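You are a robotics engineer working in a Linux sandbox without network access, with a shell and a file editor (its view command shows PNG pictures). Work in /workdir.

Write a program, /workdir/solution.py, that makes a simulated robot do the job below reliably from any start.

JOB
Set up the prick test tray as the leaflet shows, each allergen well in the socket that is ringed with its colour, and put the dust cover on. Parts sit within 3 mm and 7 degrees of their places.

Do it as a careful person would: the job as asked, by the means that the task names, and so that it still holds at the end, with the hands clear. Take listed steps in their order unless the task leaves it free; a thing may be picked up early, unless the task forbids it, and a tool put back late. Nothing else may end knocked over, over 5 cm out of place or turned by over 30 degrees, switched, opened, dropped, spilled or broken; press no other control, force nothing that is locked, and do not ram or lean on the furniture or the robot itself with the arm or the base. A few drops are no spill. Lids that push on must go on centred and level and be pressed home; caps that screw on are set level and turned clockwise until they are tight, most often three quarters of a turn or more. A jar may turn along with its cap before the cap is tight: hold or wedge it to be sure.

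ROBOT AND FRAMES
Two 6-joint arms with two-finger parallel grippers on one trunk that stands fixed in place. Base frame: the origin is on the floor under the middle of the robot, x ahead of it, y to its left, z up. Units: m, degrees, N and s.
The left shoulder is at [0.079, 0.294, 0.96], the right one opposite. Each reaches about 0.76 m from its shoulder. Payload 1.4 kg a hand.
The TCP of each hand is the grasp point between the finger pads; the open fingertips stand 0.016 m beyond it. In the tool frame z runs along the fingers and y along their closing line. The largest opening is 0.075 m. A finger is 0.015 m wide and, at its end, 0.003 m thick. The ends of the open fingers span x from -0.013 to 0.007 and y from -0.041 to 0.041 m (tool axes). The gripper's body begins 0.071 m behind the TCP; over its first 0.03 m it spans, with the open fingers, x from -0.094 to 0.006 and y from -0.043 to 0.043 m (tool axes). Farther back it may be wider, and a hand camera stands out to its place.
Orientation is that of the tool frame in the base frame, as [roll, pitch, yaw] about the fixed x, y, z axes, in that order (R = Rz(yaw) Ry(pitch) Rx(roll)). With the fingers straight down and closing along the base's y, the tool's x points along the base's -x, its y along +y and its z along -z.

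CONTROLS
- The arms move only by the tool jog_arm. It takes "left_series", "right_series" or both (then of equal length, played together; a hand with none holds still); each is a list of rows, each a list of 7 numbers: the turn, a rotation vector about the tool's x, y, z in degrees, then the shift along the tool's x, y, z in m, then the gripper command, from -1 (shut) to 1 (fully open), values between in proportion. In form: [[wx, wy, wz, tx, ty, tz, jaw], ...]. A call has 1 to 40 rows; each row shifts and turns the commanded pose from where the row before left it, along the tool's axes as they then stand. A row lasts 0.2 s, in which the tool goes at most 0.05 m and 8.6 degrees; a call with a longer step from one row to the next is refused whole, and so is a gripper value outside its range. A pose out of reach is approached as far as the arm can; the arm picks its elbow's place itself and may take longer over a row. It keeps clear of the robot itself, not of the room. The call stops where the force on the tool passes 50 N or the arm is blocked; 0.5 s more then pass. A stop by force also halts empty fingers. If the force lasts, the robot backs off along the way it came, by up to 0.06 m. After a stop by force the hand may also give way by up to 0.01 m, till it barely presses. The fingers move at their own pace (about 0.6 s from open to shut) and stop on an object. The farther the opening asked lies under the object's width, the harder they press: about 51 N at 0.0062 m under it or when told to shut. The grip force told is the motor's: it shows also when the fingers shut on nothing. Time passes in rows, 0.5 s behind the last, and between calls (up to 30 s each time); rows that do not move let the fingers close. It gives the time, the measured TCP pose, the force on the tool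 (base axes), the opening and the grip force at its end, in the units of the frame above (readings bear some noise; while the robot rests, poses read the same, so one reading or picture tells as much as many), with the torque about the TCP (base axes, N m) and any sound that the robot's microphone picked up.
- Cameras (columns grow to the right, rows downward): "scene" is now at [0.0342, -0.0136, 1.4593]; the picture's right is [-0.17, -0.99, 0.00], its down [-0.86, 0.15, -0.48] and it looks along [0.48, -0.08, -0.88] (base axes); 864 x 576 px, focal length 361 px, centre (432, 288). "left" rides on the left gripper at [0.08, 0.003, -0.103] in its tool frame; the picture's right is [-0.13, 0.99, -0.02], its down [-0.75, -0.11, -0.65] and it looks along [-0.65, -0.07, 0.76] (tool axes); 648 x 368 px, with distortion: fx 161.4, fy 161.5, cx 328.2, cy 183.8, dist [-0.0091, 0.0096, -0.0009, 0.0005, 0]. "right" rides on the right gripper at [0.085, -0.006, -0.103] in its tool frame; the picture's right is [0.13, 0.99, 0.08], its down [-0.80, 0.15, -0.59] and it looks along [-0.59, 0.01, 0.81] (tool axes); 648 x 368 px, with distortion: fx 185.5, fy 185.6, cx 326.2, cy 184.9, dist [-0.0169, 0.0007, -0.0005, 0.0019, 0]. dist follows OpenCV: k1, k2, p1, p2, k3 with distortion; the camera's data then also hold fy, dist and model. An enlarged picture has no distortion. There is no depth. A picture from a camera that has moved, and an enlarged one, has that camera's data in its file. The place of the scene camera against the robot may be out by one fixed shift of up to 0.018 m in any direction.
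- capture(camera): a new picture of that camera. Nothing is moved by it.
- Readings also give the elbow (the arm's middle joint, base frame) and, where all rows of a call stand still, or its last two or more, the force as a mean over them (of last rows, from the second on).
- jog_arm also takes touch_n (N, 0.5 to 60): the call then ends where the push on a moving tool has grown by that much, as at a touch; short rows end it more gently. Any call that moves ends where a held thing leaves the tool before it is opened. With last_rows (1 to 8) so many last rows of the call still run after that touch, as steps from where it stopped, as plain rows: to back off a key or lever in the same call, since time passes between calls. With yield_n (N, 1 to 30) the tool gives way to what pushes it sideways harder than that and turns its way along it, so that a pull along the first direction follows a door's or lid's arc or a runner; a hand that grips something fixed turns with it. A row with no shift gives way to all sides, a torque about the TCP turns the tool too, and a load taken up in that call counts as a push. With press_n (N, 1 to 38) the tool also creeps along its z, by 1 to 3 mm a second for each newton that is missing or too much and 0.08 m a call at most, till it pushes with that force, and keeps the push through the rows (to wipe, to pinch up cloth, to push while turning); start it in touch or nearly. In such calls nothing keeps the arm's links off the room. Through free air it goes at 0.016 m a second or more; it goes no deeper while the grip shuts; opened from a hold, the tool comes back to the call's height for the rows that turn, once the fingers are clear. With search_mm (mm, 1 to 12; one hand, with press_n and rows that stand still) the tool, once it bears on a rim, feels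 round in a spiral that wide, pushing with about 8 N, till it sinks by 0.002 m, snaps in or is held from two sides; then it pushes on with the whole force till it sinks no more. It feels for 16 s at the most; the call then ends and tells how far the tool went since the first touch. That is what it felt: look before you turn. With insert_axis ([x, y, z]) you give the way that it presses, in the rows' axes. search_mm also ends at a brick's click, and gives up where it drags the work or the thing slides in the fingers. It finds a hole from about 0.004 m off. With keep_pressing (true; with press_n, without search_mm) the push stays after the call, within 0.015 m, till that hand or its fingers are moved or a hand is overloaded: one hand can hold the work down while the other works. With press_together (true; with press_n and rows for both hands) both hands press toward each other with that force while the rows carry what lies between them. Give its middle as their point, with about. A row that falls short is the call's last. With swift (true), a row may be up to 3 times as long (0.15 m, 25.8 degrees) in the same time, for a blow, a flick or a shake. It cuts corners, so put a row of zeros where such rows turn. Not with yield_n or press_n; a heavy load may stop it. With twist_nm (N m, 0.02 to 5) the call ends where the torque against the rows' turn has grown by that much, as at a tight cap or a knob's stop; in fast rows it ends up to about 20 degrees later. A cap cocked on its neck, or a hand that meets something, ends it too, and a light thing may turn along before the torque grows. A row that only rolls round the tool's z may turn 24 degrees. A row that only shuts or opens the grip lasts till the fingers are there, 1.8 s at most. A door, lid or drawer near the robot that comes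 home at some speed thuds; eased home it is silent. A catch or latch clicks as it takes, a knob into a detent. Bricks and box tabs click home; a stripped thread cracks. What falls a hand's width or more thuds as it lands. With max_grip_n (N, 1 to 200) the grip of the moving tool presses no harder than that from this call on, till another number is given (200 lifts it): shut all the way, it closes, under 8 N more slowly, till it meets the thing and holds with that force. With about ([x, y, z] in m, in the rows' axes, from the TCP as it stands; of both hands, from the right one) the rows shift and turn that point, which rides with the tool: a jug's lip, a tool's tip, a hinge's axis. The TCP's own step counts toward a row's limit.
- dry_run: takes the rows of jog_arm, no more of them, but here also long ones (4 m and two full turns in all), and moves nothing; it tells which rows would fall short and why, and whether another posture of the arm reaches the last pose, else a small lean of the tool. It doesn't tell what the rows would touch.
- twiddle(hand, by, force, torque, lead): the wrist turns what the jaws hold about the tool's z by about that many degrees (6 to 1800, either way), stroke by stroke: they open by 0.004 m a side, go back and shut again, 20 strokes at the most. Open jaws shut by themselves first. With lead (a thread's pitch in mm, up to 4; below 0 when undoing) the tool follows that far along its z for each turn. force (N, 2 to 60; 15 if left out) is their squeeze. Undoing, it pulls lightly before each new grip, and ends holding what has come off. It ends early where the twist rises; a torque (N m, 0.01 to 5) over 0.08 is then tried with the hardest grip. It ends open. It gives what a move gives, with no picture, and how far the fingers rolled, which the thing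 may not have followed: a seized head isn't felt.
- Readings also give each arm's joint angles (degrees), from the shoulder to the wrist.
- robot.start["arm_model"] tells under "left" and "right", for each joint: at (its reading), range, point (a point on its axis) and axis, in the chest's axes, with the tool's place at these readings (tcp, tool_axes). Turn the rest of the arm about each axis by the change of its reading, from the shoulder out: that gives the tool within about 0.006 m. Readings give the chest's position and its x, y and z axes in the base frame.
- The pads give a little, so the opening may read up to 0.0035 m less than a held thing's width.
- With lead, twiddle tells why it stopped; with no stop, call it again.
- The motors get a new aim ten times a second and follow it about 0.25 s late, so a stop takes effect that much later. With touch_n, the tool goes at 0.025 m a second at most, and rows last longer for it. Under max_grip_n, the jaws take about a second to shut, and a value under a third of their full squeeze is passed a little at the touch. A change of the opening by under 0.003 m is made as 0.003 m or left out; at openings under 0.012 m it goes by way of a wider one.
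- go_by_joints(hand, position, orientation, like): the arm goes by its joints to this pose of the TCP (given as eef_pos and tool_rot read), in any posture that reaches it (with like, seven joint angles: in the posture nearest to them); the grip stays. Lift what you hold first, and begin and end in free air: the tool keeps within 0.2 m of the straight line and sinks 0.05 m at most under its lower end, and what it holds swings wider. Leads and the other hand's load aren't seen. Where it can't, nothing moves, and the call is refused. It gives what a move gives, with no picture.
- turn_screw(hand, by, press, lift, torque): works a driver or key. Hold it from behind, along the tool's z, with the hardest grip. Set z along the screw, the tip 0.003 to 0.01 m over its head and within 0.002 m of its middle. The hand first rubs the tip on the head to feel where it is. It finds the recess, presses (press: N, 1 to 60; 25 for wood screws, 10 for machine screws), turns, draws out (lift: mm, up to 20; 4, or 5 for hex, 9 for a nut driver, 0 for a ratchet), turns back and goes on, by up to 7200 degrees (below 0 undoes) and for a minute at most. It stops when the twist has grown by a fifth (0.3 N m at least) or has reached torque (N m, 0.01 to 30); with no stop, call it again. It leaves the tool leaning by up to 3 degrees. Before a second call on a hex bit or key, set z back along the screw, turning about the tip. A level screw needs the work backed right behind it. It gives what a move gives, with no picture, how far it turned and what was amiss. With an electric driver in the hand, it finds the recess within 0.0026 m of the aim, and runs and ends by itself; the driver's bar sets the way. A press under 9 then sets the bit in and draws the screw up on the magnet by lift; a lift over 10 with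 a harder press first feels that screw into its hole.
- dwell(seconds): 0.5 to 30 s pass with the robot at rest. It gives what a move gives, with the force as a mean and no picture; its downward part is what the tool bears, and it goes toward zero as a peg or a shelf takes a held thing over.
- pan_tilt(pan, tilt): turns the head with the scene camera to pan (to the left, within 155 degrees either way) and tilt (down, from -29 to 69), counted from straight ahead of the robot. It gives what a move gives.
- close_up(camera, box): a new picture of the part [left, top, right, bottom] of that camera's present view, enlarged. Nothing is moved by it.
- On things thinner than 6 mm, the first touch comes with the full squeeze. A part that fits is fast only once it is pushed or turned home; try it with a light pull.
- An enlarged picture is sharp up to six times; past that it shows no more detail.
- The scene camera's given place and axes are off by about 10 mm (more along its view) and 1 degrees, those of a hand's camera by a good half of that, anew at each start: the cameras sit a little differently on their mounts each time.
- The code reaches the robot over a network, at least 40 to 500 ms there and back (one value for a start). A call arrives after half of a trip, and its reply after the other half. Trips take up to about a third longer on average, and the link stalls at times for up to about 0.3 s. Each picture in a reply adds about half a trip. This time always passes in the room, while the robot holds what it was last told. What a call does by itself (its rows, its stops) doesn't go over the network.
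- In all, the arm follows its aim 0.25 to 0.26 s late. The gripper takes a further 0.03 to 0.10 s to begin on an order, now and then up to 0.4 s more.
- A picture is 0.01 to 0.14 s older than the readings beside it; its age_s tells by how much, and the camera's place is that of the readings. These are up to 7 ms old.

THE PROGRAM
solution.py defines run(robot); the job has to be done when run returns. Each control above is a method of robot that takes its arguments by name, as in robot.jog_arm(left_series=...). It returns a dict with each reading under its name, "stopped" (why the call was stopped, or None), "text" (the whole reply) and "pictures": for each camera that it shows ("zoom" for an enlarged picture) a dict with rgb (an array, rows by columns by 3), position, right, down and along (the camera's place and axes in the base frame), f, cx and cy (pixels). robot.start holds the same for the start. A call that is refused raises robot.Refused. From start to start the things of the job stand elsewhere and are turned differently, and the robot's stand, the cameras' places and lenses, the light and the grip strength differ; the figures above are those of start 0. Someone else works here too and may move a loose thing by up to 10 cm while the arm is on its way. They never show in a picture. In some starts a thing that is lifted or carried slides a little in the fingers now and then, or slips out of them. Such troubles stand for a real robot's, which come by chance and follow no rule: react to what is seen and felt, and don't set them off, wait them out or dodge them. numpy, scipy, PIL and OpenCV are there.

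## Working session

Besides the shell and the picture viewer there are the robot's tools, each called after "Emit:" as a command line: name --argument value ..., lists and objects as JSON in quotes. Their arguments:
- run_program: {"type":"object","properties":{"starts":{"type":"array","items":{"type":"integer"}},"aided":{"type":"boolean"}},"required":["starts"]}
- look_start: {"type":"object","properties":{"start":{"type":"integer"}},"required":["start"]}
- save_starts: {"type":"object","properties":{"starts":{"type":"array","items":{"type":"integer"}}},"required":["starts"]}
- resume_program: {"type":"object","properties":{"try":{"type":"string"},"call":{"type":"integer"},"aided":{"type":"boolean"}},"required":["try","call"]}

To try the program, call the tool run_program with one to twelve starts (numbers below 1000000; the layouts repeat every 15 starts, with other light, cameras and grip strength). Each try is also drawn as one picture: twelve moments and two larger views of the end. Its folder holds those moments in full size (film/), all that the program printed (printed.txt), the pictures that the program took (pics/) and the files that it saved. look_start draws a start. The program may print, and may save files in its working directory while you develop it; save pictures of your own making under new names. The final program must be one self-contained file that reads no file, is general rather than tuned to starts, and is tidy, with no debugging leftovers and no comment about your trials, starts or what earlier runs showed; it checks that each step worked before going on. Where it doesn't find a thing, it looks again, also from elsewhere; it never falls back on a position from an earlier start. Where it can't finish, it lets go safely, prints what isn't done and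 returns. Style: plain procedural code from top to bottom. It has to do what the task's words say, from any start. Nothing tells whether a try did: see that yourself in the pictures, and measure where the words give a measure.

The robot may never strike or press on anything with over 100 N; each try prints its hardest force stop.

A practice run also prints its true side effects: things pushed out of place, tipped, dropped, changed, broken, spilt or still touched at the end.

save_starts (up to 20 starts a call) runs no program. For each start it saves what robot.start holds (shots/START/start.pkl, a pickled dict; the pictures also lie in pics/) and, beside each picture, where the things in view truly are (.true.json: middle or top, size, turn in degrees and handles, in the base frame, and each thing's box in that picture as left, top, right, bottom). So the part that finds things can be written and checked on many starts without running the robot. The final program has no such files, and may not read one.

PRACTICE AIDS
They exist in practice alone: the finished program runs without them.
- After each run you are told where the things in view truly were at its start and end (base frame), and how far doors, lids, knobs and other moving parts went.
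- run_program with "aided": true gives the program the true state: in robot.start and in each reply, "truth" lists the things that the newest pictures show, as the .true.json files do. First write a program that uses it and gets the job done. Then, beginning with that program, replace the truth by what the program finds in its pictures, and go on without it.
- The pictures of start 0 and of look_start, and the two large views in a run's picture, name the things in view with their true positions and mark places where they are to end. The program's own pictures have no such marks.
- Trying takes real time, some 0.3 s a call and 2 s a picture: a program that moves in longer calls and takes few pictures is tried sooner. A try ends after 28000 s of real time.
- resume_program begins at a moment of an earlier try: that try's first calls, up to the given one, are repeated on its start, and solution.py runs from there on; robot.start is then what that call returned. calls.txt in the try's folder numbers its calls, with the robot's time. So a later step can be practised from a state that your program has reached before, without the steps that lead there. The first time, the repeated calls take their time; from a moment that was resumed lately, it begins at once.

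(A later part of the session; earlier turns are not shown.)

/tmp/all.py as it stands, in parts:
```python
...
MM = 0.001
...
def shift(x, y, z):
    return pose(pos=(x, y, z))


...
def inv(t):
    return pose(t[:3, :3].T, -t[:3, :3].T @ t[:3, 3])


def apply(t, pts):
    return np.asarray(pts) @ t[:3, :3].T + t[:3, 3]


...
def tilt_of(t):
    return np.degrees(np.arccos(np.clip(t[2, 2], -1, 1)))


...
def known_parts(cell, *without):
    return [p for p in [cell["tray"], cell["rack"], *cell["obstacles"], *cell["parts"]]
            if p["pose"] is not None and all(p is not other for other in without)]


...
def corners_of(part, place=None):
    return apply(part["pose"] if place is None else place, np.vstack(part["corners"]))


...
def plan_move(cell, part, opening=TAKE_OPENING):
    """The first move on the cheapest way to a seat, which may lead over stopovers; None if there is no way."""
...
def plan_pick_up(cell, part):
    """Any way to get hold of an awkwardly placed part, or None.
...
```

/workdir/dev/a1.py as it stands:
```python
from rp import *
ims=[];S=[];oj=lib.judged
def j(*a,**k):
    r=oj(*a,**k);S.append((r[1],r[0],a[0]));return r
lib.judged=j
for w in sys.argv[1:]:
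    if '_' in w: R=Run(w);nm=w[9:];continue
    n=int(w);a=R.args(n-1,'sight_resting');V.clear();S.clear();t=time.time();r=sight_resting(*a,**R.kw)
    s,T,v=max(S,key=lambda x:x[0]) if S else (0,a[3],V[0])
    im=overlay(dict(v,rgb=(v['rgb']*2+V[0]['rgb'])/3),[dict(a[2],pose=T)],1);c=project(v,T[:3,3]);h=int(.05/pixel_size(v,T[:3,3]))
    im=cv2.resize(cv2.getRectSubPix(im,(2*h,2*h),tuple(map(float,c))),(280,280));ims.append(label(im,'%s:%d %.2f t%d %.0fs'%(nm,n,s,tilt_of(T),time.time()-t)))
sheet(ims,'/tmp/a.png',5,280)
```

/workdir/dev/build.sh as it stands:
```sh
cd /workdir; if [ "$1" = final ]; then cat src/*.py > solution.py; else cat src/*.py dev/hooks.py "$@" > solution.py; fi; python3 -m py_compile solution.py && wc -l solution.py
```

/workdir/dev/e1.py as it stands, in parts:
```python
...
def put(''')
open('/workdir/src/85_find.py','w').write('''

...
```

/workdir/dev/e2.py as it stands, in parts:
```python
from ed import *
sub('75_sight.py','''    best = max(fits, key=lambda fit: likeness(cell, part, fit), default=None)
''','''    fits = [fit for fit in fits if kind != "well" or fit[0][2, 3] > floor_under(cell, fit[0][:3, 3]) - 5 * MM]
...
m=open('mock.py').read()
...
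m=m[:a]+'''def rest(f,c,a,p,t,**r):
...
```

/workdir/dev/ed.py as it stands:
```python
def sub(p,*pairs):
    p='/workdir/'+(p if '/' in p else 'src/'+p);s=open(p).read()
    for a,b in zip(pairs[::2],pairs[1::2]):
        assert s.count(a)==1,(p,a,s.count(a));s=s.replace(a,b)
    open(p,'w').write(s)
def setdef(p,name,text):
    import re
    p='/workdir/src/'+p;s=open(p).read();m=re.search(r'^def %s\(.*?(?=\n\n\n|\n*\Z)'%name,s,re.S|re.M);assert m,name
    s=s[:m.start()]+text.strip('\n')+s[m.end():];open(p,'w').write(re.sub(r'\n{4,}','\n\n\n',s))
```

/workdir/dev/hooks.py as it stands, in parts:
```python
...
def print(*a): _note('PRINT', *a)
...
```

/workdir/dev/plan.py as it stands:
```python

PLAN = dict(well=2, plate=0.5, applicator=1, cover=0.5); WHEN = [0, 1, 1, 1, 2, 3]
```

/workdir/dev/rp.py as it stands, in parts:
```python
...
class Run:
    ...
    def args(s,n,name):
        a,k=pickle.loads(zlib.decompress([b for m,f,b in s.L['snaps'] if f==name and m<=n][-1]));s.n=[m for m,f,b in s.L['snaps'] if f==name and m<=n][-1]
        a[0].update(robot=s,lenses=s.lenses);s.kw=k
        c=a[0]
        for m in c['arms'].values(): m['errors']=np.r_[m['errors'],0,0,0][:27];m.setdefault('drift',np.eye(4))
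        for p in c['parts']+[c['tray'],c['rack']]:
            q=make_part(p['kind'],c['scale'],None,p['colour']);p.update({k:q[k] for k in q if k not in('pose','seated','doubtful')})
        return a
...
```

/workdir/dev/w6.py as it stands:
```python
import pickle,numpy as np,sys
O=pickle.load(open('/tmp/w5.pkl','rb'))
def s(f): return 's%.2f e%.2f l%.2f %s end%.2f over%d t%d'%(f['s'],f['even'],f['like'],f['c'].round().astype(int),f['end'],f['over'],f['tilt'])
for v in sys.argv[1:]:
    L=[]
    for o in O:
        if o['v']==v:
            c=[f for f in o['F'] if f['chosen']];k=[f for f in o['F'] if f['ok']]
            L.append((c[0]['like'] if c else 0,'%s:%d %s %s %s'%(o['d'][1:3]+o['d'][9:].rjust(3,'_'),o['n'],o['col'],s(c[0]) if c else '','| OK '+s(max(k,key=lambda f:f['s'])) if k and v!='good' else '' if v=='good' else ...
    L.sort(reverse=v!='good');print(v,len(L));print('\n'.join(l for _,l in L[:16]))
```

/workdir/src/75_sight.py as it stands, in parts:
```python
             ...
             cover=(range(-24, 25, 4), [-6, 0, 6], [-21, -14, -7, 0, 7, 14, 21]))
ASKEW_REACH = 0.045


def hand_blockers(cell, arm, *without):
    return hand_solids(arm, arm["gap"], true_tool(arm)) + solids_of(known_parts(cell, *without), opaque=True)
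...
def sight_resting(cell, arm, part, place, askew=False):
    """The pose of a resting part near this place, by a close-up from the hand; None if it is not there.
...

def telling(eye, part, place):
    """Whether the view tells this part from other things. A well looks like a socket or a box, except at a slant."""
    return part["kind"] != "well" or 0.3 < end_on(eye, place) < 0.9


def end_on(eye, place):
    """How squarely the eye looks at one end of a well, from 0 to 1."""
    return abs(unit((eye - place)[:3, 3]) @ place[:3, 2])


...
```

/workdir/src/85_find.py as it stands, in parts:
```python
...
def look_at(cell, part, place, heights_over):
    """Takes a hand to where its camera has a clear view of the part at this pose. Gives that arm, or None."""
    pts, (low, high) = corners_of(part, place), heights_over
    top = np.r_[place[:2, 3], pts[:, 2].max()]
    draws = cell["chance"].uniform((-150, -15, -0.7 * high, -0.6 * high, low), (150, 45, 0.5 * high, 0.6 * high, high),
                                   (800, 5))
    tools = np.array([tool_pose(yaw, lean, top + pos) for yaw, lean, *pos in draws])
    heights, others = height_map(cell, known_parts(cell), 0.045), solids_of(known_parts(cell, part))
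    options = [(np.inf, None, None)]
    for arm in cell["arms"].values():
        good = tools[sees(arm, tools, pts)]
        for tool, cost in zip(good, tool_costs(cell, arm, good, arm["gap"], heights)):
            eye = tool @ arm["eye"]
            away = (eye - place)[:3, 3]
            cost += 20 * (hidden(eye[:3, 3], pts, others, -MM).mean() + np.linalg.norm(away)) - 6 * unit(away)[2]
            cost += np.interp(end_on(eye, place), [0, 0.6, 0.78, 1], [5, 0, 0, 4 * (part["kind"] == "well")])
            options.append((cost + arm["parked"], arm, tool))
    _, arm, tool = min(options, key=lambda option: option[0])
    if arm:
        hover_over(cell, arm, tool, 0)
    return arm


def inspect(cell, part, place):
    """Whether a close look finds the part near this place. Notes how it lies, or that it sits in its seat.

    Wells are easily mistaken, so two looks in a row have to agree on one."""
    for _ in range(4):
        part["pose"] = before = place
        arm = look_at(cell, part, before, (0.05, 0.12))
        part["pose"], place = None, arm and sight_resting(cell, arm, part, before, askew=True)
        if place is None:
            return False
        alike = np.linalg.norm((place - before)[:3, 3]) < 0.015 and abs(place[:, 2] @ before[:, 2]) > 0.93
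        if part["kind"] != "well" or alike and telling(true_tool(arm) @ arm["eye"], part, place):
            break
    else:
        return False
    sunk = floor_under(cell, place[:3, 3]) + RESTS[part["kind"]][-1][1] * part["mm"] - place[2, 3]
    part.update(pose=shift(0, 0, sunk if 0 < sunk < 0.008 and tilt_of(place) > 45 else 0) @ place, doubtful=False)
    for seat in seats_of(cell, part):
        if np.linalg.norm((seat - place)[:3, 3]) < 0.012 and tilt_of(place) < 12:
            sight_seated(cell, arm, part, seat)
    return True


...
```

```bash
cd /workdir/dev; python3 a1.py 023_start10 532 538 550 562 632; cat ../src/70_plan.py
```

```text
# ---------------------------------------------------------------- choosing arm, grasp and way

SOCKET_DEPTH = 16
PAD, PAD_END, PAD_TIP = np.array([(0.5, 0, 7), (1.5, 0, 11.5), (0, 0, 14.5)]) * MM
# What it costs to come no nearer to anything than each of the MARGINS; the first entry is for a collision.
TIP_COSTS = np.array([np.inf, 7, 3, 1.5, 0.7, 0.2, 0, 0, 0])
HAND_COSTS = np.array([np.inf, np.inf, 14, 8, 4, 2, 0.7, 0.2, 0])
STOPOVER_COST = 5
HANDY_SPOTS = [(0.3, 0.2), (0.42, 0.18), (0.3, 0), (0.3, -0.2)]
# How much wider than a part the fingers open: to take it, to take it where room is short, and to let it go.
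TAKE_OPENING, TIGHT_OPENING = 14 * MM, 5 * MM
PUT_OPENING = dict(well=8 * MM, plate=8 * MM, applicator=16 * MM, cover=20 * MM)


def grasps_of(part):
    """The ways to hold a part: the tool's pose in the part's frame, the width gripped, and a cost."""
    leans, steep = range(-30, 51, 10), [*range(-120, -59, 10), -52, -40, *range(60, 121, 10)]
    ways = dict(
        well=[((0, 0, 14.5), spin(0), leans, PAD, 20, 0), ((0, 0, 10), spin(0), steep, PAD_END, 20, 1),
              ((0, 0, -14.5), END_OVER_END, leans, PAD_END, 20, 1)]
        + [((0, 0, z), spin(0), [-120, -90, -60, 60, 90, 120], PAD_END, 20, 2) for z in (4, -2, -8)]
        + [((0, 0, 0), spin(side, (1, 0, 0)), [0], PAD_END, 38, 2) for side in (90, -90)],
        plate=[((0, y, 15), spin(yaw), leans, PAD, 6, 0) for y in (96, -96) for yaw in (0, 180)],
        applicator=[((0, 0, 22), spin(yaw), leans, PAD, 24, 0) for yaw in (90, -90)]
        + [((0, 0, 23.5), spin(yaw), leans, PAD, 6, 4) for yaw in (0, 180)]
        + [((0, 0, z), spin(yaw), steep, PAD_TIP, width, 5) for yaw in (90, -90) for z, width in ((20, 24), (3, 54))]
        + [((0, 0, 13.2), spin(yaw) @ spin(side, (1, 0, 0)), range(-60, 61, 15), PAD_TIP, 27, 5)
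           for yaw in (0, 180) for side in (90, -90)]
        + [((x, 0, 3), spin(yaw), range(0, 360, 30), PAD_END, 10, 6) for yaw in (0, 180) for x in (-19, 19)],
        cover=[((0, 0, 81), spin(yaw), leans, PAD, 44, 0) for yaw in (0, 180)]
        + [((0, 0, 81), spin(yaw), leans, PAD, 12, 4) for yaw in (90, -90)])[part["kind"]]
    return [dict(tool=shift(*np.multiply(middle, part["mm"])) @ facing @ tool_pose(0, lean) @ shift(*-pad),
                 width=width * part["mm"], cost=cost + min(abs(lean - 10), 40) ** 2 / 1200)
            for middle, facing, angles, pad, width, cost in ways for lean in angles]


def flat_view_cost(grasp):
    """What it costs that the hand's camera sees a seat from low down, where it can hardly tell near from far."""
    return 80 * max(-grasp["tool"][2, 0] - 0.5, 0) ** 2


def holder(cell):
    return next((arm for arm in cell["arms"].values() if arm["held"]), None)


def present_grasp(arm):
    return dict(tool=inv(arm["hold"]), width=arm["width"], cost=0)


def alike(part, place):
    """All the poses in which the part looks as it does at this one."""
    if part["kind"] != "well":
        return [place, place @ spin(180)]
    axis = place[:3, 2]
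    level = unit(np.cross(UP, axis) if abs(axis[2]) < 0.7 else np.cross(axis, (1, 0, 0)))
    return [pose(np.c_[np.cross(level, axis), level, axis], place[:3, 3]) @ spin(a) for a in range(0, 360, 12)]


def seats_of(cell, part):
    """The free places where the leaflet wants such a part, in the order in which they are best filled.

    The middle applicator comes last: the hand can lean there, as it must with one that has fallen over."""
    spots = dict(well=[(x, y, 19 - SOCKET_DEPTH) for (x, y), ring in zip(SOCKETS, cell["tray"]["colour"])
                       if ring == part["colour"]],
                 plate=[(0, 0, 13.3)], applicator=[(0, y, 38 - SOCKET_DEPTH) for y in (72, 36, -36, -72, 0)],
                 cover=[(0, 0, -8.8)])[part["kind"]]
    seats = [cell["tray"]["pose"] @ shift(*np.multiply(spot, part["mm"])) for spot in spots]
    taken = [p["pose"] for p in cell["parts"] if p["seated"] and p["kind"] == part["kind"]]
    return [seat for seat in seats if all(np.linalg.norm((seat - t)[:3, 3]) > 0.01 for t in taken)]


def tool_costs(cell, arm, tools, gap, heights):
    """How awkward each tool pose is for the joints and for the room round the hand; infinite if impossible.

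    A pose that has been tried costs more, so that a second attempt differs from the first."""
    costs = np.full(len(tools), np.inf)
    reads = reading_for(arm, tools, 1)
    margin = np.minimum(*(joint_margin(joints_for(arm, shift(0, 0, z) @ reads)) for z in (0, 0.07)))
    reachable, pts = np.flatnonzero((margin > 3) & (tools[:, 2, 2] < -0.45)), hand_points(arm, gap)
    for first in range(0, len(reachable), 100):
        able = reachable[first:first + 100]
        tips, rest = (swept(tools[able], pts[(pts[:, 2] > -5 * MM) == which]) for which in (True, False))
        beyond = (apply(inv(cell["mat"]["pose"]), rest[:, ::7]) / cell["mat"]["mm"])[..., 1]
        off_mat = np.maximum(np.abs(beyond).max(1) - BLOCKS["mat"][0][3] - 20, 0)
        costs[able] = (TIP_COSTS[clearance(heights, tips)] + HAND_COSTS[clearance(heights, rest)]
                       + (np.maximum(28 - margin[able], 0) / 10) ** 2 + (off_mat / 45) ** 2)
        costs[able[(swept(reads[able], pts[::3])[..., ::2] < STAND_BERTH).all(2).any(1)]] = np.inf
    for tried in arm["tried"]:
        costs += 3 * np.exp(-(((tools - tried) * (1.6, 1.6, 1.6, 60)) ** 2).sum((1, 2)))
    return costs


def cheapest(cell, grasps, places, opening, heights, extra=0):
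    """For each arm and grasp, the lowest cost over the part's poses, and which pose has it."""
    costs = np.zeros((len(cell["arms"]), len(grasps), len(places)))
    for (k, arm), width in itertools.product(enumerate(cell["arms"].values()), {g["width"] for g in grasps}):
        chosen = [i for i, g in enumerate(grasps) if g["width"] == width]
        tools = np.concatenate([np.array(places) @ grasps[i]["tool"] for i in chosen])
        costs[k, chosen] = tool_costs(cell, arm, tools, width + opening, heights).reshape(len(chosen), -1) + extra
    return costs.min(2), np.array(places)[costs.argmin(2)]


def on_mat(cell, part, place):
    """The pose raised or lowered till the part just touches the mat."""
    return shift(0, 0, cell["mat"]["pose"][2, 3] - corners_of(part, place)[:, 2].min()) @ place


def free_places(cell, part, turns, heights):
    """For each turn, a few handy places on the mat where the part can be put down clear of everything."""
    mm, mat, places = part["mm"], cell["mat"]["pose"], []
    grid = np.array([shift(*apply(mat, (x * mm, y * mm, 0))[:2], 0)
                     for x in range(-135, 136, 15) for y in range(-270, 271, 15)])
    for t in turns:
        spots = grid @ on_mat(cell, part, pose(t[:3, :3]))
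        pts = swept(spots, surface_points(part))
        within = (np.abs(apply(inv(mat), pts))[..., :2] < np.multiply(BLOCKS["mat"][0][2:4], mm)).all((1, 2))
        pts[..., 2] = mat[2, 3] + MARGINS[-1] + MM
        spots = spots[within & (clearance(heights, pts) == len(MARGINS))]
        if len(spots):
            nearest = {np.argmin(np.linalg.norm(spots[:, :2, 3] - wish, axis=1)) for wish in HANDY_SPOTS}
            places += [spots[k] for k in nearest]
    return places


def stopovers(cell, part, heights):
    """Free places where the part can be put down to be taken anew."""
    turns = [spin(yaw) @ RESTS[part["kind"]][-1][0] for yaw in range(0, 360, 45)]
    return free_places(cell, part, turns + [np.eye(4)] * (part["kind"] == "well"), heights)


def settling(cell, part, place):
    """Poses from which the part, let go, comes to rest at this one on the mat, with a cost for each."""
    if part["kind"] != "well":
        return alike(part, place), 0
    tips, foot, poses = np.array([0, 7, -7, 13, -13]), shift(0, 0, -19 * part["mm"]), alike(part, place)
    tipped = [foot @ spin(tip, (0, 1, 0)) @ inv(foot) for tip in tips * (2 if tilt_of(place) > 45 else 1)]
    return [on_mat(cell, part, t @ tip) for tip in tipped for t in poses], np.repeat(tips ** 2 / 45, len(poses))


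def plan_move(cell, part, opening=TAKE_OPENING):
    """The first move on the cheapest way to a seat, which may lead over stopovers; None if there is no way."""
    heights, grasps = height_map(cell, known_parts(cell, part)), grasps_of(part)
    arms, release = list(cell["arms"].values()), PUT_OPENING[part["kind"]]
    grasps += [present_grasp(arm) for arm in arms if arm["held"]]
    grip_costs = np.array([g["cost"] for g in grasps])
    if holder(cell):
        take, sources = np.full((len(arms), len(grasps)), np.inf), np.full((len(arms), len(grasps)), None)
        take[[bool(arm["held"]) for arm in arms], -1] = 0
    else:
        take, sources = cheapest(cell, grasps, alike(part, part["pose"]), opening, heights)
    rests = seats = seats_of(cell, part)
    puts = [cheapest(cell, grasps, alike(part, seat), release, heights) for seat in seats]
    puts = [(costs + [flat_view_cost(g) for g in grasps], places) for costs, places in puts]
    onward = 1.5 * np.arange(len(seats))
    if (take + grip_costs + puts[0][0]).min() > take.min() + puts[0][0].min() + STOPOVER_COST:
        stops = stopovers(cell, part, heights)
        puts += [cheapest(cell, grasps, poses, release, heights, extra)
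                 for poses, extra in (settling(cell, part, stop) for stop in stops)]
        takes = [cheapest(cell, grasps, alike(part, stop), TAKE_OPENING, heights)[0] for stop in stops]
        rests, onward = seats + stops, np.r_[onward, np.full(len(stops), np.inf)]
        for _ in range(3):
            best = np.min([put + rest for (put, _), rest in zip(puts, onward)], axis=0) + grip_costs
            onward[len(seats):] = [(again + best).min() + STOPOVER_COST for again in takes]
    total = np.array([take + grip_costs + put + rest for (put, _), rest in zip(puts, onward)])
    stop, side, grasp = np.unravel_index(np.argmin(total), total.shape)
    if np.isinf(total.min()):
        return None
    return dict(arm=arms[side], grasp=grasps[grasp], source=sources[side, grasp], opening=opening,
                target=puts[stop][1][side, grasp], rest=rests[stop], final=stop < len(seats))


def plan_pick_up(cell, part):
    """Any way to get hold of an awkwardly placed part, or None.

    The fingertips may brush what it lies on, and the fingers may close at a slant, so that they turn it."""
    heights = height_map(cell, known_parts(cell, part)) - 3 * MM
    slants = {angle: shift(*PAD) @ spin(angle, (1, 0, 0)) @ shift(*-PAD) for angle in (0, 10, -10, 20, -20)}
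    grasps = [dict(g, tool=g["tool"] @ slant, slant=slant, cost=g["cost"] / 2 + angle ** 2 / 60)
              for g in grasps_of(part) for angle, slant in slants.items()]
    costs, sources = cheapest(cell, grasps, alike(part, part["pose"]), TIGHT_OPENING, heights)
    side, grasp = np.unravel_index(np.argmin(costs + [g["cost"] for g in grasps]), costs.shape)
    if np.isinf(costs.min()):
        return None
    return dict(arm=list(cell["arms"].values())[side], grasp=grasps[grasp], source=sources[side, grasp],
                opening=TIGHT_OPENING)


def plan_set_down(cell, arm):
    """The move that puts the held part on the mat as nearly upright as the grasp allows; None if there is no room."""
    part, heights = arm["held"], height_map(cell, known_parts(cell))
    turns = [tool_pose(yaw, lean) @ arm["hold"] for yaw in range(-90, 91, 45) for lean in range(-20, 51, 10)]
    places = np.reshape(free_places(cell, part, turns, heights), (-1, 4, 4))
    costs = tool_costs(cell, arm, shift(0, 0, 3 * MM) @ places @ inv(arm["hold"]),
                       arm["width"] + PUT_OPENING[part["kind"]], heights) + [tilt_of(t) / 4 for t in places]
    if not np.isfinite(costs).any():
        return None
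    return dict(arm=arm, grasp=present_grasp(arm), target=places[costs.argmin()], rest=places[costs.argmin()],
                final=False)
```

View /tmp/a.png

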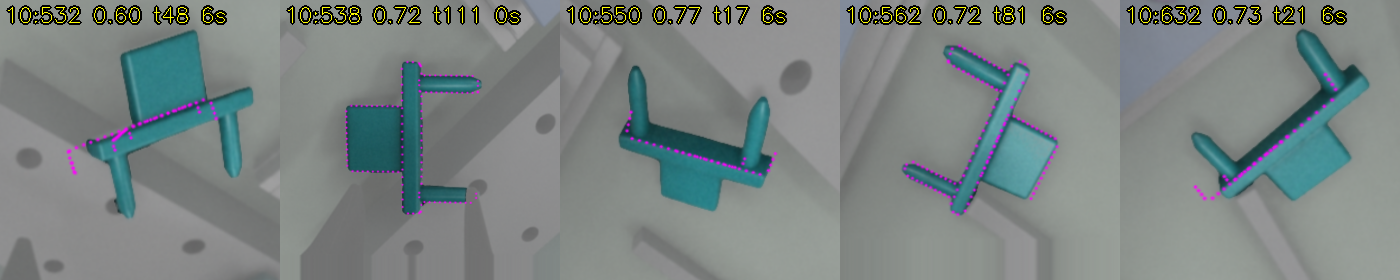

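```bash
cd /workdir/dev; cat ../src/42_room.py | sed -n 1,81p; cat > q.py <<'E'
from rp import *
R=Run('023_start10')
for n in (571,621,632):
    cell,part=R.args(n,'plan_pick_up');T=part['pose']
    print(n,'z over mat',(T-cell['mat']['pose'])[2,3]*1000,'corners',((corners_of(part)[:,2].min()-cell['mat']['pose'][2,3])*1000).round(1),'in tray frame',(apply(inv(cell['tray']['pose']),T[:3,3])*1000).round(),T[:3,:3].round(2).tolist())
    for dz in (0,2,4):
        part['pose']=shift(0,0,dz*MM)@T;m=plan_move(cell,part);p=plan_pick_up(cell,part);print('  ',dz,m and m['grasp']['width'],p and p['grasp']['width'])
E
python3 q.py
```

```text
# ---------------------------------------------------------------- room for the hand

# Cross sections in the tool frame: z, x from and to, y from and to. A finger's y counts from its pad.
FINGER = np.array([(16, -3.5, 7, 0, 3), (-12, -28, 7, 0, 8), (-39, -55, 7, 0, 19), (-50, -94, 7, 0, 23),
                   (-62, -94, 7, 0, 25)])
PALM = np.array([(-62, -96, 7, -45, 45), (-88, -96, 7, -45, 45), (-100, -75, -13, -31, 31),
                 (-200, -75, -13, -31, 31)])
# The robot's stand, and the x and z of the corner round it that an arm, by its own readings, refuses to enter.
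STAND, STAND_BERTH = (-0.1, 0, 0.255, 0.5, 0, 0.92), (0.164, 0.87)
MAP_CORNER, MAP_CELL, MAP_SHAPE = np.array([-0.05, -0.75]), 1.5 * MM, (660, 1000)
MARGINS = np.array([0, 1.5, 3, 4.5, 7.5, 12, 18, 27]) * MM


def hand_pieces(arm, gap):
    """The hand as convex pieces, each given by its two end sections, in millimetres; the camera comes last."""
    finger = FINGER + np.array([0, 0, 0, 1, 1]) * gap / MM / 2
    x, y, z = apply(arm["eye"], (0, 0, -12 * MM)) / MM
    camera = np.array([(z + dz, x - 13, x + 13, y - 12, y + 12) for dz in (13, -13)])
    return [ends for body in (finger, finger * (1, 1, 1, -1, -1), PALM, camera) for ends in zip(body, body[1:])]


def hand_solids(arm, gap, tool):
    """The pieces of the hand that can hide things from its camera."""
    corners = [[(x, y, s[0]) for s in ends for x in s[1:3] for y in s[3:]] for ends in hand_pieces(arm, gap)[:-1]]
    return [placed(planes_of(np.array(c) * MM), tool) for c in corners]


def hand_points(arm, gap):
    pts = []
    for a, b in hand_pieces(arm, gap):
        spacing = np.interp(a[0], (-100, -62, -12, 16), (22, 14, 11, 5))
        for z, x0, x1, y0, y1 in np.linspace(a, b, int((a[0] - b[0]) / spacing) + 2):
            xs, ys = (np.linspace(p, q, int(abs(q - p) / spacing) + 2) for p, q in ((x0, x1), (y0, y1)))
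            pts += [(x, y, z) for x in xs for y in (y0, y1)] + [(x, y, z) for x in (x0, x1) for y in ys]
    return np.unique(np.round(pts, 2), axis=0) * MM


def surface_points(part):
    return np.vstack([part["edges"][::3, :3], *part["corners"]])


def map_cells(pts):
    return np.clip(((pts[..., :2] - MAP_CORNER) / MAP_CELL + 0.5).astype(np.int32), 0, np.array(MAP_SHAPE) - 1)


def height_map(cell, parts, blanket=0.0):
    """For each margin, how high a point must be to keep it from bench, leaflet, stand and the given parts.

    blanket: the height to be kept free over the whole bench, for things not yet known."""
    mat = cell["mat"]
    grid = np.dstack(np.indices(MAP_SHAPE)) * MAP_CELL + MAP_CORNER - mat["pose"][:2, 3]
    back, left = np.moveaxis(grid @ mat["pose"][:2, :2] / mat["mm"], -1, 0)
    leaflet = np.clip(1.8 * (back - np.where(left < 270, cell["leaflet"], 250)) * mat["mm"], 0, 0.35)
    height = (mat["pose"][2, 3] - MAT_THICKNESS + np.maximum(leaflet, blanket)).astype(np.float32)
    blocks = [apply(part["pose"], corners) for part in [mat, *parts] for corners in part["corners"]]
    for corners in blocks + [block_corners(*STAND)]:
        hull = cv2.convexHull(np.ascontiguousarray(map_cells(corners)[:, ::-1], np.int32))
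        height = np.maximum(height, cv2.fillConvexPoly(np.zeros_like(height), hull, corners[:, 2].max()))
    layers = [height]
    for growth in np.diff(MARGINS).tolist():
        width = 2 * round(growth / MAP_CELL) + 1
        layers.append(cv2.dilate(layers[-1], cv2.getStructuringElement(cv2.MORPH_ELLIPSE, (width, width))) + growth)
    return np.dstack(layers)


def swept(poses, pts):
    """The points as they lie at each of the poses."""
    return pts @ np.swapaxes(poses[..., :3, :3], -1, -2) + poses[..., None, :3, 3]


def lacking_height(heights, pts):
    """For each set of points and each margin, how far the set would have to rise to keep that margin."""
    cells = map_cells(pts)
    return (heights[cells[..., 0], cells[..., 1]] - pts[..., 2:].astype(np.float32)).max(-2)


def clearance(heights, pts):
    """How many of the margins each set of points keeps; none where it touches something."""
    return (lacking_height(heights, pts) < 0).sum(-1)
571 z over mat 4.644264671021525 corners -3.9 in tray frame [-83. -69. -17.] [[0.29, -0.14, -0.95], [-0.95, -0.16, -0.27], [-0.12, 0.98, -0.18]]
   0 None None
   2 None None
   4 None 0.05224941391565094
621 z over mat 4.644233676559417 corners -0.7 in tray frame [-84. -71. -17.] [[0.28, -0.1, -0.95], [-0.96, -0.02, -0.28], [0.01, 1.0, -0.1]]
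   0 None None
   2 None 0.02612470695782547
   4 None 0.02612470695782547
632 z over mat 4.643960067834518 corners -3.3 in tray frame [-87. -70. -17.] [[0.28, -0.07, -0.96], [-0.96, -0.13, -0.27], [-0.11, 0.99, -0.1]]
   0 None None
   2 None None
   4 None 0.05224941391565094
```

```bash
cd /workdir/dev; cat ../src/80_handle.py ../src/44_motion.py
```

```text
# ---------------------------------------------------------------- taking and putting

# For each kind: how high over its place the hand lines up and how far it reaches into its seat, in millimetres.
HOVER = dict(well=42, plate=42, applicator=45, cover=68)
ENTRY = dict(well=SOCKET_DEPTH, plate=14.7, applicator=21, cover=8.8)
GRIP = dict(well=35, plate=200, applicator=35, cover=200)
RUN_UP = np.radians([0.7, 0.7, 0.7, 1.2, 1.2, 1.2])
DEAD_BAND = np.radians([0, 0.6, 0.6, 0.9, 0, 0])
MOST_LAG = np.radians([2, 3, 3.5, 4, 4, 4])


def descent(arm, tool, height):
    """The commanded joint angles that take the fingers straight down to the pose, ever more slowly."""
    levels = height * np.linspace(1, 0, 3 + int(np.sqrt(abs(height) / MM))) ** 2
    return joints_for(arm, reading_for(arm, np.array([shift(0, 0, z) @ tool for z in levels]))) + arm["lag"]


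def lower(cell, arm, tool):
    """Goes straight down to the pose. Gives the height by which the fingers stay short of it."""
    drive(cell, arm, link_frames(arm, descent(arm, tool, true_tool(arm)[2, 3] - tool[2, 3])[1:])[-1])
    return true_tool(arm)[2, 3] - tool[2, 3]


def lift(cell, arm, height):
    """Goes straight up; each joint is first led across the band in which friction holds it still."""
    line = joints_for(arm, np.array([shift(0, 0, z) @ arm["aim"] for z in height * np.linspace(0, 1, 7) ** 1.5]))
    drive(cell, arm, link_frames(arm, line[1:] + np.clip(line[-1] - line[0], -DEAD_BAND, DEAD_BAND))[-1])


def approach(cell, arm, tool, height, tolerance):
    """Comes down on the pose from that height till the fingers stop within the tolerance.

    Friction holds a joint back by about the same angle whenever it comes from the same side, so each joint
    gets a run-up, and its lag on one approach is added to its command on the next."""
    for gain in (1, 0.7, 0.6, 0.5):
        line = descent(arm, tool, height)
        side = np.where(line[-1] - line[0] > -0.003, RUN_UP, -RUN_UP)
        drive(cell, arm, link_frames(arm, np.vstack([line[0] - np.outer((0, 1, 1, 0.5, 0.15), side), line]))[-1], 0.015)
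        lag = arm["lag"] + gain * (line[-1] - arm["joints"] - arm["lag"])
        arm["lag"] = lag / max(np.abs(lag / MOST_LAG).max(), 1)
        if np.linalg.norm((true_tool(arm) - tool)[:3, 3] * (1, 1, 0.45)) < tolerance:
            return


def hover_over(cell, arm, tool, height):
    for other in cell["arms"].values():
        if other is not arm:
            park(cell, other)
    travel(cell, arm, shift(0, 0, height + 0.02) @ tool, height_map(cell, known_parts(cell), 0.045))
    approach(cell, arm, shift(0, 0, height) @ tool, 0.02, np.inf)


def take(cell, part, move):
    """Looks at the part from close by and picks it up."""
    arm, grasp, source = move["arm"], move["grasp"], move["source"]
    arm["tried"].append(source @ grasp["tool"])
    set_gap(cell, arm, grasp["width"] + move["opening"])
    hover_over(cell, arm, source @ grasp["tool"], 0.04)
    place = sight_resting(cell, arm, part, source)
    if place is None or np.linalg.norm((place - source)[:3, 3]) > 12 * MM or place[:3, 2] @ source[:3, 2] < 0.95:
        raise Mishap("it does not lie as it was seen")
    approach(cell, arm, place @ grasp["tool"], 0.035, min(1.5 * MM, move["opening"] / 5))
    hold = inv(true_tool(arm)) @ place
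    if np.linalg.norm((hold @ grasp["tool"])[:3, 3]) > 5 * MM:
        raise Mishap("the hand could not get to it")
    hold[1, 3] = inv(grasp["tool"])[1, 3]
    set_gap(cell, arm, 0, max_grip_n=GRIP[part["kind"]])
    if not -3.5 * MM < arm["gap"] - grasp["width"] < 2 * MM:
        set_gap(cell, arm, grasp["width"] + move["opening"])
        raise Mishap("the fingers did not close on it")
    arm.update(held=part, hold=grasp.get("slant", np.eye(4)) @ hold, width=grasp["width"])
    arm["tried"].pop()
    part["pose"] = None
    lift(cell, arm, 0.04)


def check_hold(cell, arm, target):
    """Looks at the held part, which must still lie in the fingers as the move was planned. Gives the close-up."""
    view = sight_hold(cell, arm, target)
    slip = offset(arm["grasp"], inv(arm["hold"]))
    if np.linalg.norm(slip[3:]) > 7 * MM or np.degrees(np.linalg.norm(slip[:3])) > 8:
        raise Mishap("it slid in the fingers")
    return view


def miss_of(cell, arm, view, seat):
    """How far each corner of the held part is from its place in the seat, wherever the view shows the tray."""
    part, place = arm["held"], true_tool(arm) @ arm["hold"]
    return corners_of(part, place) - corners_of(part, tray_drift(cell, arm, view, part, place) @ seat)


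def feel_for_seat(cell, arm):
    """Presses the held well on the rim of its socket and lets the hand feel its way in.

    Where the hand gives up, the push is taken off and the well is set upright over its foot again."""
    down, upright = -true_tool(arm)[2, :3], arm["aim"][:3, :3]
    if not drive(cell, arm, [arm["aim"]] * 5, press_n=8, search_mm=4, insert_axis=down.tolist())["stopped"]:
        foot = apply(arm["hold"], -19 * arm["held"]["mm"] * UP)
        set_aim(cell, arm, pose(upright, apply(arm["read"], foot) - upright @ foot))


def insert(cell, arm, seat):
    """Lines the held part up just over its seat, lowers it, and checks that it went in.

    If it is caught more than once, the aim goes round the middle by a millimetre."""
    part = arm["held"]
    hover, entry = HOVER[part["kind"]] * MM, ENTRY[part["kind"]] * part["mm"]
    aims = [seat, seat] + [shift(*way * MM) @ seat for way in spokes(4)[[0, 2, 1, 3]]]
    for aim in aims:
        for tolerance in np.array([1.3, 1.5, 1.8, 2.2, 3]) * MM:
            over = shift(0, 0, entry + 4 * MM) @ arm["drift"] @ aim @ inv(arm["hold"])
            approach(cell, arm, over, hover - entry - 4 * MM, 1.1 * MM)
            if np.linalg.norm(miss_of(cell, arm, check_hold(cell, arm, seat), aim)[:, :2], axis=1).max() < tolerance:
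                break
        else:
            raise Mishap("it could not be lined up with its seat")
        tool = arm["drift"] @ aim @ inv(arm["hold"])
        sank = all(lower(cell, arm, shift(0, 0, z) @ tool) < short
                   for z, short in ((entry - 8 * MM, 4 * MM), (-2 * MM, 7 * MM)))
        if not sank and part["kind"] == "well":
            feel_for_seat(cell, arm)
        if miss_of(cell, arm, sight_hold(cell, arm, seat), seat)[:, 2].max() < entry / 2:
            return
        lift(cell, arm, entry + 0.012)
    raise Mishap("it did not go into its seat")


def touch_down(cell, arm, place):
    """Lowers the held part to the pose, and on till it bears on something."""
    for depth in np.array([3, 7, 11]) * MM:
        if lower(cell, arm, shift(0, 0, -depth) @ place @ inv(arm["hold"])) > 3 * MM:
            return


def let_go(cell, arm, place):
    part, arm["held"] = arm["held"], None
    part.update(pose=place, doubtful=True)
    set_gap(cell, arm, arm["width"] + PUT_OPENING[part["kind"]])
    lift(cell, arm, 0.04)


def put(cell, part, move):
    """Carries the held part to its seat or to a stopover, lets it go and checks how it sits."""
    arm, target = move["arm"], move["target"]
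    arm["grasp"] = move["grasp"]["tool"]
    arm["tried"].append(target @ arm["grasp"])
    hover_over(cell, arm, target @ inv(arm["hold"]), HOVER[part["kind"]] * MM)
    view = check_hold(cell, arm, target)
    if move["final"]:
        tray_drift(cell, arm, view, part, true_tool(arm) @ arm["hold"])
        insert(cell, arm, target)
    else:
        touch_down(cell, arm, target)
    arm["tried"].pop()
    let_go(cell, arm, move["rest"])
    part["doubtful"] = not sight_seated(cell, arm, part, target) if move["final"] else tilt_of(move["rest"]) > 1


# ---------------------------------------------------------------- moving an arm

FULL_GAP = 0.075
# Expected size of each error of an arm: joint zeros, sag per N m, play, the camera's turn and shift, the hand's shift.
ERROR_SIZES = np.r_[np.radians([0.7, 1, 1, 4, 3, 3]), np.radians([0, 0.1, 0.15, 0.7, 0.7, 0.7]),
                    np.radians([0.2] * 6), np.radians([0.6] * 3), [3 * MM] * 3, [12 * MM] * 3]
PLAY_TRAVEL = np.radians(0.3)
# The hand's shift fades toward full stretch, where it would take more than this angle at a joint.
SHIFT_ANGLE = np.radians(9)


def make_arm(start, side):
    arm = dict(side=side, base=SHOULDER * (1, SIDES[side], 1) + start["chest position"], jaw=1.0, held=None,
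               errors=np.zeros(len(ERROR_SIZES)), play=np.zeros(6), lag=np.zeros(6), drift=np.eye(4),
               parked=False, balance=1.0, tried=[])
    take_readings(arm, start)
    mount = inv(arm["read"]) @ camera_pose(start["pictures"][side])
    return dict(arm, aim=arm["read"], mount=mount, eye=mount)


def take_readings(arm, reply):
    side = arm["side"]
    rot = Rotation.from_euler("xyz", reply[side + "_tool_rot"], degrees=True).as_matrix()
    arm["read"], arm["gap"] = pose(rot, reply[side + "_eef_pos"]), reply[side + "_finger_gap"]
    arm["joints"], arm["posture"] = joints_for(arm, arm["read"]), list(reply[side + "_joint angles"])


def gravity_loads(arm, joints):
    """Roughly the torque with which the arm's own weight turns each joint."""
    frames = link_frames(arm, joints)
    ends = [t[..., :3, 3] for t in frames]
    weights = [(12, (ends[0] + ends[1]) / 2), (8, (ends[1] + ends[2]) / 2), (4.5, ends[3]), (3.5, ends[4]),
               (6, ends[5] + frames[5][..., :3, :3] @ (-0.035, 0, -0.1))]
    loads = np.zeros_like(joints)
    for k in range(1, 6):
        torque = sum(np.cross(middle - ends[k - 1], -weight * UP) for weight, middle in weights[k - 1:])
        loads[..., k] = (torque * frames[k][..., :3, CHAIN[k][0]]).sum(-1)
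    return loads


def camera_at(arm, joints, loads, play, errors):
    """Where the hand's camera truly is when the motors read these joint angles."""
    bent = joints + errors[:6] + errors[6:12] * loads + errors[12:18] * play
    further = joints_for(arm, shift(*errors[24:]) @ link_frames(arm, bent)[-1]) - bent
    further /= np.maximum(np.abs(further).max(-1, keepdims=True) / SHIFT_ANGLE, 1)
    return link_frames(arm, bent + further)[-1] @ nudged(arm["mount"], errors[18:24])


def true_tool(arm, joints=None):
    """Where the fingers truly are at these readings, or now."""
    joints = arm["joints"] if joints is None else joints
    return camera_at(arm, joints, gravity_loads(arm, joints), arm["play"], arm["errors"]) @ inv(arm["eye"])


def reading_for(arm, tool, rounds=8):
    """The pose that the motors read when the fingers truly have this one."""
    read = tool
    for _ in range(rounds):
        joints = joints_for(arm, read)
        read = tool @ np.linalg.inv(true_tool(arm, joints)) @ link_frames(arm, joints)[-1]
    return read


def landing(cell, part, place):
    """Where the part first touches something when it falls from this pose."""
    lacking = lacking_height(height_map(cell, known_parts(cell, part)), apply(place, surface_points(part)))
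    return shift(0, 0, min(lacking[0], 0)) @ place


def drive(cell, arm, aims, step=0.035, **options):
    """Leads the commanded pose through the aims, and checks that nothing stopped the hand or left it."""
    rows = []
    for aim in within_reach(arm, aims):
        way = offset(arm["aim"], aim)
        count = int(max(np.linalg.norm(way[3:]) / step, np.degrees(np.linalg.norm(way[:3])) / 7.5)) + 1
        line = [nudged(arm["aim"], way * k / count) for k in range(count + 1)]
        moves = [inv(a) @ b for a, b in zip(line, line[1:])]
        rows += [[float(v) for v in (*np.degrees(turn_vec(m)), *m[:3, 3], arm["jaw"])] for m in moves]
        turned = joints_for(arm, aim) - joints_for(arm, arm["aim"])
        arm.update(aim=aim, play=np.clip(arm["play"] - turned / PLAY_TRAVEL, -1, 1), parked=False)
    for first in range(0, len(rows), 40):
        reply = cell["robot"].jog_arm(**{arm["side"] + "_series": rows[first:first + 40]}, **options)
        take_readings(arm, reply)
        dropped = arm["held"] and (arm["gap"] < arm["width"] / 2 or "left the tool" in str(reply["stopped"]))
        stopped = "out of reach" if "out of reach" in reply["text"] else reply["stopped"]
        if dropped or stopped or "press_n" in options:
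            arm.update(aim=arm["read"], lag=np.zeros(6))
        if dropped:
            arm["held"].update(pose=landing(cell, arm["held"], true_tool(arm) @ arm["hold"]), doubtful=True)
            arm["held"] = None
            raise Mishap("it slipped out of the fingers")
        if stopped and "press_n" not in options:
            raise Mishap(f"the hand was stopped: {stopped}")
    return reply


def set_aim(cell, arm, aim):
    """Commands a pose nearby outright, wherever the commanded pose may have got to."""
    angles = Rotation.from_matrix(aim[:3, :3]).as_euler("xyz", degrees=True)
    take_readings(arm, cell["robot"].go_by_joints(hand=arm["side"], position=aim[:3, 3].tolist(),
                                                  orientation=angles.tolist(), like=arm["posture"]))
    arm["aim"] = aim


def set_gap(cell, arm, gap, **options):
    arm["jaw"] = float(np.clip(2 * gap / FULL_GAP - 1, -1, 1))
    drive(cell, arm, [arm["aim"]] * 2, **options)


def carried_points(arm):
    pts = hand_points(arm, arm["gap"])
    return np.vstack([pts, apply(arm["hold"], surface_points(arm["held"]))]) if arm["held"] else pts


def travel(cell, arm, goal, heights):
    """Takes the hand straight up, over everything on the way, and to rest above the goal."""
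    arm.update(aim=arm["read"], lag=np.zeros(6), drift=np.eye(4))
    end = joints_for(arm, reading_for(arm, goal))
    count = int(np.abs(np.degrees(end - arm["joints"]) / (1, 1.5, 2, 3, 3, 3)).max()) + 2
    joints = np.linspace(arm["joints"], end, count)
    tools, reads = true_tool(arm, joints), link_frames(arm, joints)[-1]
    lacking = lacking_height(heights, swept(tools, carried_points(arm)))
    level = reads[:, 2, 3] + np.clip(np.minimum(lacking[:, -2], lacking[:, -4] + 0.05), 0, 0.2)
    reads[:, 2, 3] = np.minimum(np.maximum.accumulate(level), np.maximum.accumulate(level[::-1])[::-1])
    drive(cell, arm, [reads[0], *reads[::3], reads[-1]])


def park(cell, arm):
    """Puts the hand out of the other arm's way and out of the scene camera's view."""
    place = tool_pose(0, 0, (0.27, 0.42 * SIDES[arm["side"]], 1.0))
    if not arm["parked"]:
        if "mat" in cell:
            travel(cell, arm, place, height_map(cell, [], 0.11))
        set_aim(cell, arm, place)
        arm["parked"] = True
```

```bash
cd /workdir/dev; python3 - <<'E'
from ed import *
sub('70_plan.py','known_parts(cell, part)) - 3 * MM','known_parts(cell, part)) - 6 * MM')
setdef('75_sight.py','telling','''def telling(eye, part, place):
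    low, high = TELLING.get(part["kind"], (0, 1))
    return low <= end_on(eye, place) <= high
''')
sub('75_sight.py','''ASKEW_REACH = 0.045
''','''ASKEW_REACH = 0.045
# How squarely a small part may be seen from its top or bottom; outside this range other things pass for it.
TELLING = dict(well=(0.3, 0.9), applicator=(0, 0.87))
''','How squarely the eye looks at one end of a well, from 0 to 1.','How squarely the eye looks at the top or the bottom of a part, from 0 to 1.')
sub('85_find.py','''[0, 0.6, 0.78, 1], [5, 0, 0, 4 * (part["kind"] == "well")]''','''[0, 0.6, 0.75, 1], [5, 0, 0, 5 * (part["kind"] in TELLING)]''',
'''Wells are easily mistaken, so two looks in a row have to agree on one.''','''Small parts are easily mistaken, so two looks in a row have to agree on them.''',
'''        alike = np''','''        agreed = np''','''if part["kind"] != "well" or alike and''','''if part["kind"] not in TELLING or agreed and''')
E
cat > w7.py <<'E'
"""askew inspections of non-well parts: old result (log) vs new"""
from rp import *
from multiprocessing import Pool
def one(d):
    R=Run(d);o=[]
    for n,f,b in R.L['snaps']:
        if f!='sight_resting': continue
        a=R.args(n,'sight_resting')
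        if not R.kw.get('askew') or a[2]['kind']=='well': continue
        cell,arm,part,place=a[:4];r=sight_resting(*a,**R.kw)
        tr=[x for x in R.calls[R.n-1][2].get('truth') or [] if part['kind'] in x['name'] and 'centre' in x]
        known=[p['pose'][:3,3] for p in known_parts(cell,part) if p['kind']==part['kind']]
        tr=[x for x in tr if all(np.linalg.norm((x['centre']-k)[:2])>0.015 for k in known)]
        x=min(tr,key=lambda x:np.linalg.norm(x['centre']-place[:3,3]),default=None)
        old=[l for l in R.L['lines'] if l.startswith('%4d   INSPECT'%R.n)];old=old[0] if old else ''
        old='None' if 'None' in old.split('TRUE')[0] else old.split('TRUE')[0].split()[-1] if old else '?'
        new='None' if r is None else 't%d'%tilt_of(r)
        if (old=='None')!=(new=='None') or (old!='None' and abs(int(old[1:])-int(new[1:]))>8):
            o.append('%s:%d %s old %s new %s true %s'%(d,R.n,part['kind'][:4],old,new,x and (round(np.linalg.norm((x['centre']-place[:3,3])[:2])*1000),x.get('tilt'))))
        else: o.append(None)
    return o
if __name__=='__main__':
    O=sum(Pool(2).map(one,sys.argv[1:],1),[]);print(len(O));print('\n'.join(o for o in O if o))
E
time python3 w7.py $(cd ../runs; ls -d 023_start* 021_start24 019_start8 019_start9)
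```

```text
31
023_start10:550 appl old t17 new t108 true (10, 110)
023_start10:571 appl old t100 new t86 true (6, 95)
023_start14:674 appl old t41 new t103 true (3, 95)
real	1m28.633s
user	2m54.482s
sys	0m0.239s
```

```bash
cd /workdir/dev; sh build.sh; python3 mock.py 018_start3 | tail -2; sh build.sh dev/plan.py dev/fault.py; cp -r ../src src_024
```

```text
1900 solution.py
['plate: the tray is not where it was', 'The tray is set up and covered.'] calls 408 real 53 cpu 56 MB 274
 56 == red left -12/-10>84/-10 w18 c0.3 0.11 t=103 | 73 == brown left -23/30>36/30 w18 c0.3 0.10 t=0 | 90 == green right 48/30>84/30 w18 c0.3 0.12 t=0 | 109 == orange left 0/30>0/30 w18 c0.3 0.10 t=0 | 128 == black right 119/20>72/20 w18 c0.1 0.12 t=0 | 155 == white left 84/30>-72/30 w18 c0.3 0.11 t=0 | 172 == blue right 131/20>48/20 w18 c0.1 0.12 t=0 | 191 == yellow right 24/20>48/20 w18 c0.1 0.13 t=0 | 208 == pink right 23/30>36/30 w18 c0.3 0.12 t=0 | 225 == purple right 59/30>60/30 w18 c0.3 0.11 t=0 | 250 == plate left -20/10>-5/10 w5 c0.0 0.04 t=0 | 288 == applicator left -5/31>-95/30 w22 c0.3 0.22 t=0 | 305 == applicator left -5/31>-95/30 w22 c0.3 0.19 t=0 | 322 == applicator right -6/31>84/30 w22 c0.3 0.16 t=0 | 341 == applicator right -4/21>84/20 w22 c0.1 0.12 t=0 | 358 == applicator right -4/31>84/30 w22 c0.3 0.11 t=0 | 383 == cover right 85/30>-5/30 w41 c0.3 0.06 t=0 |
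1925 solution.py
```

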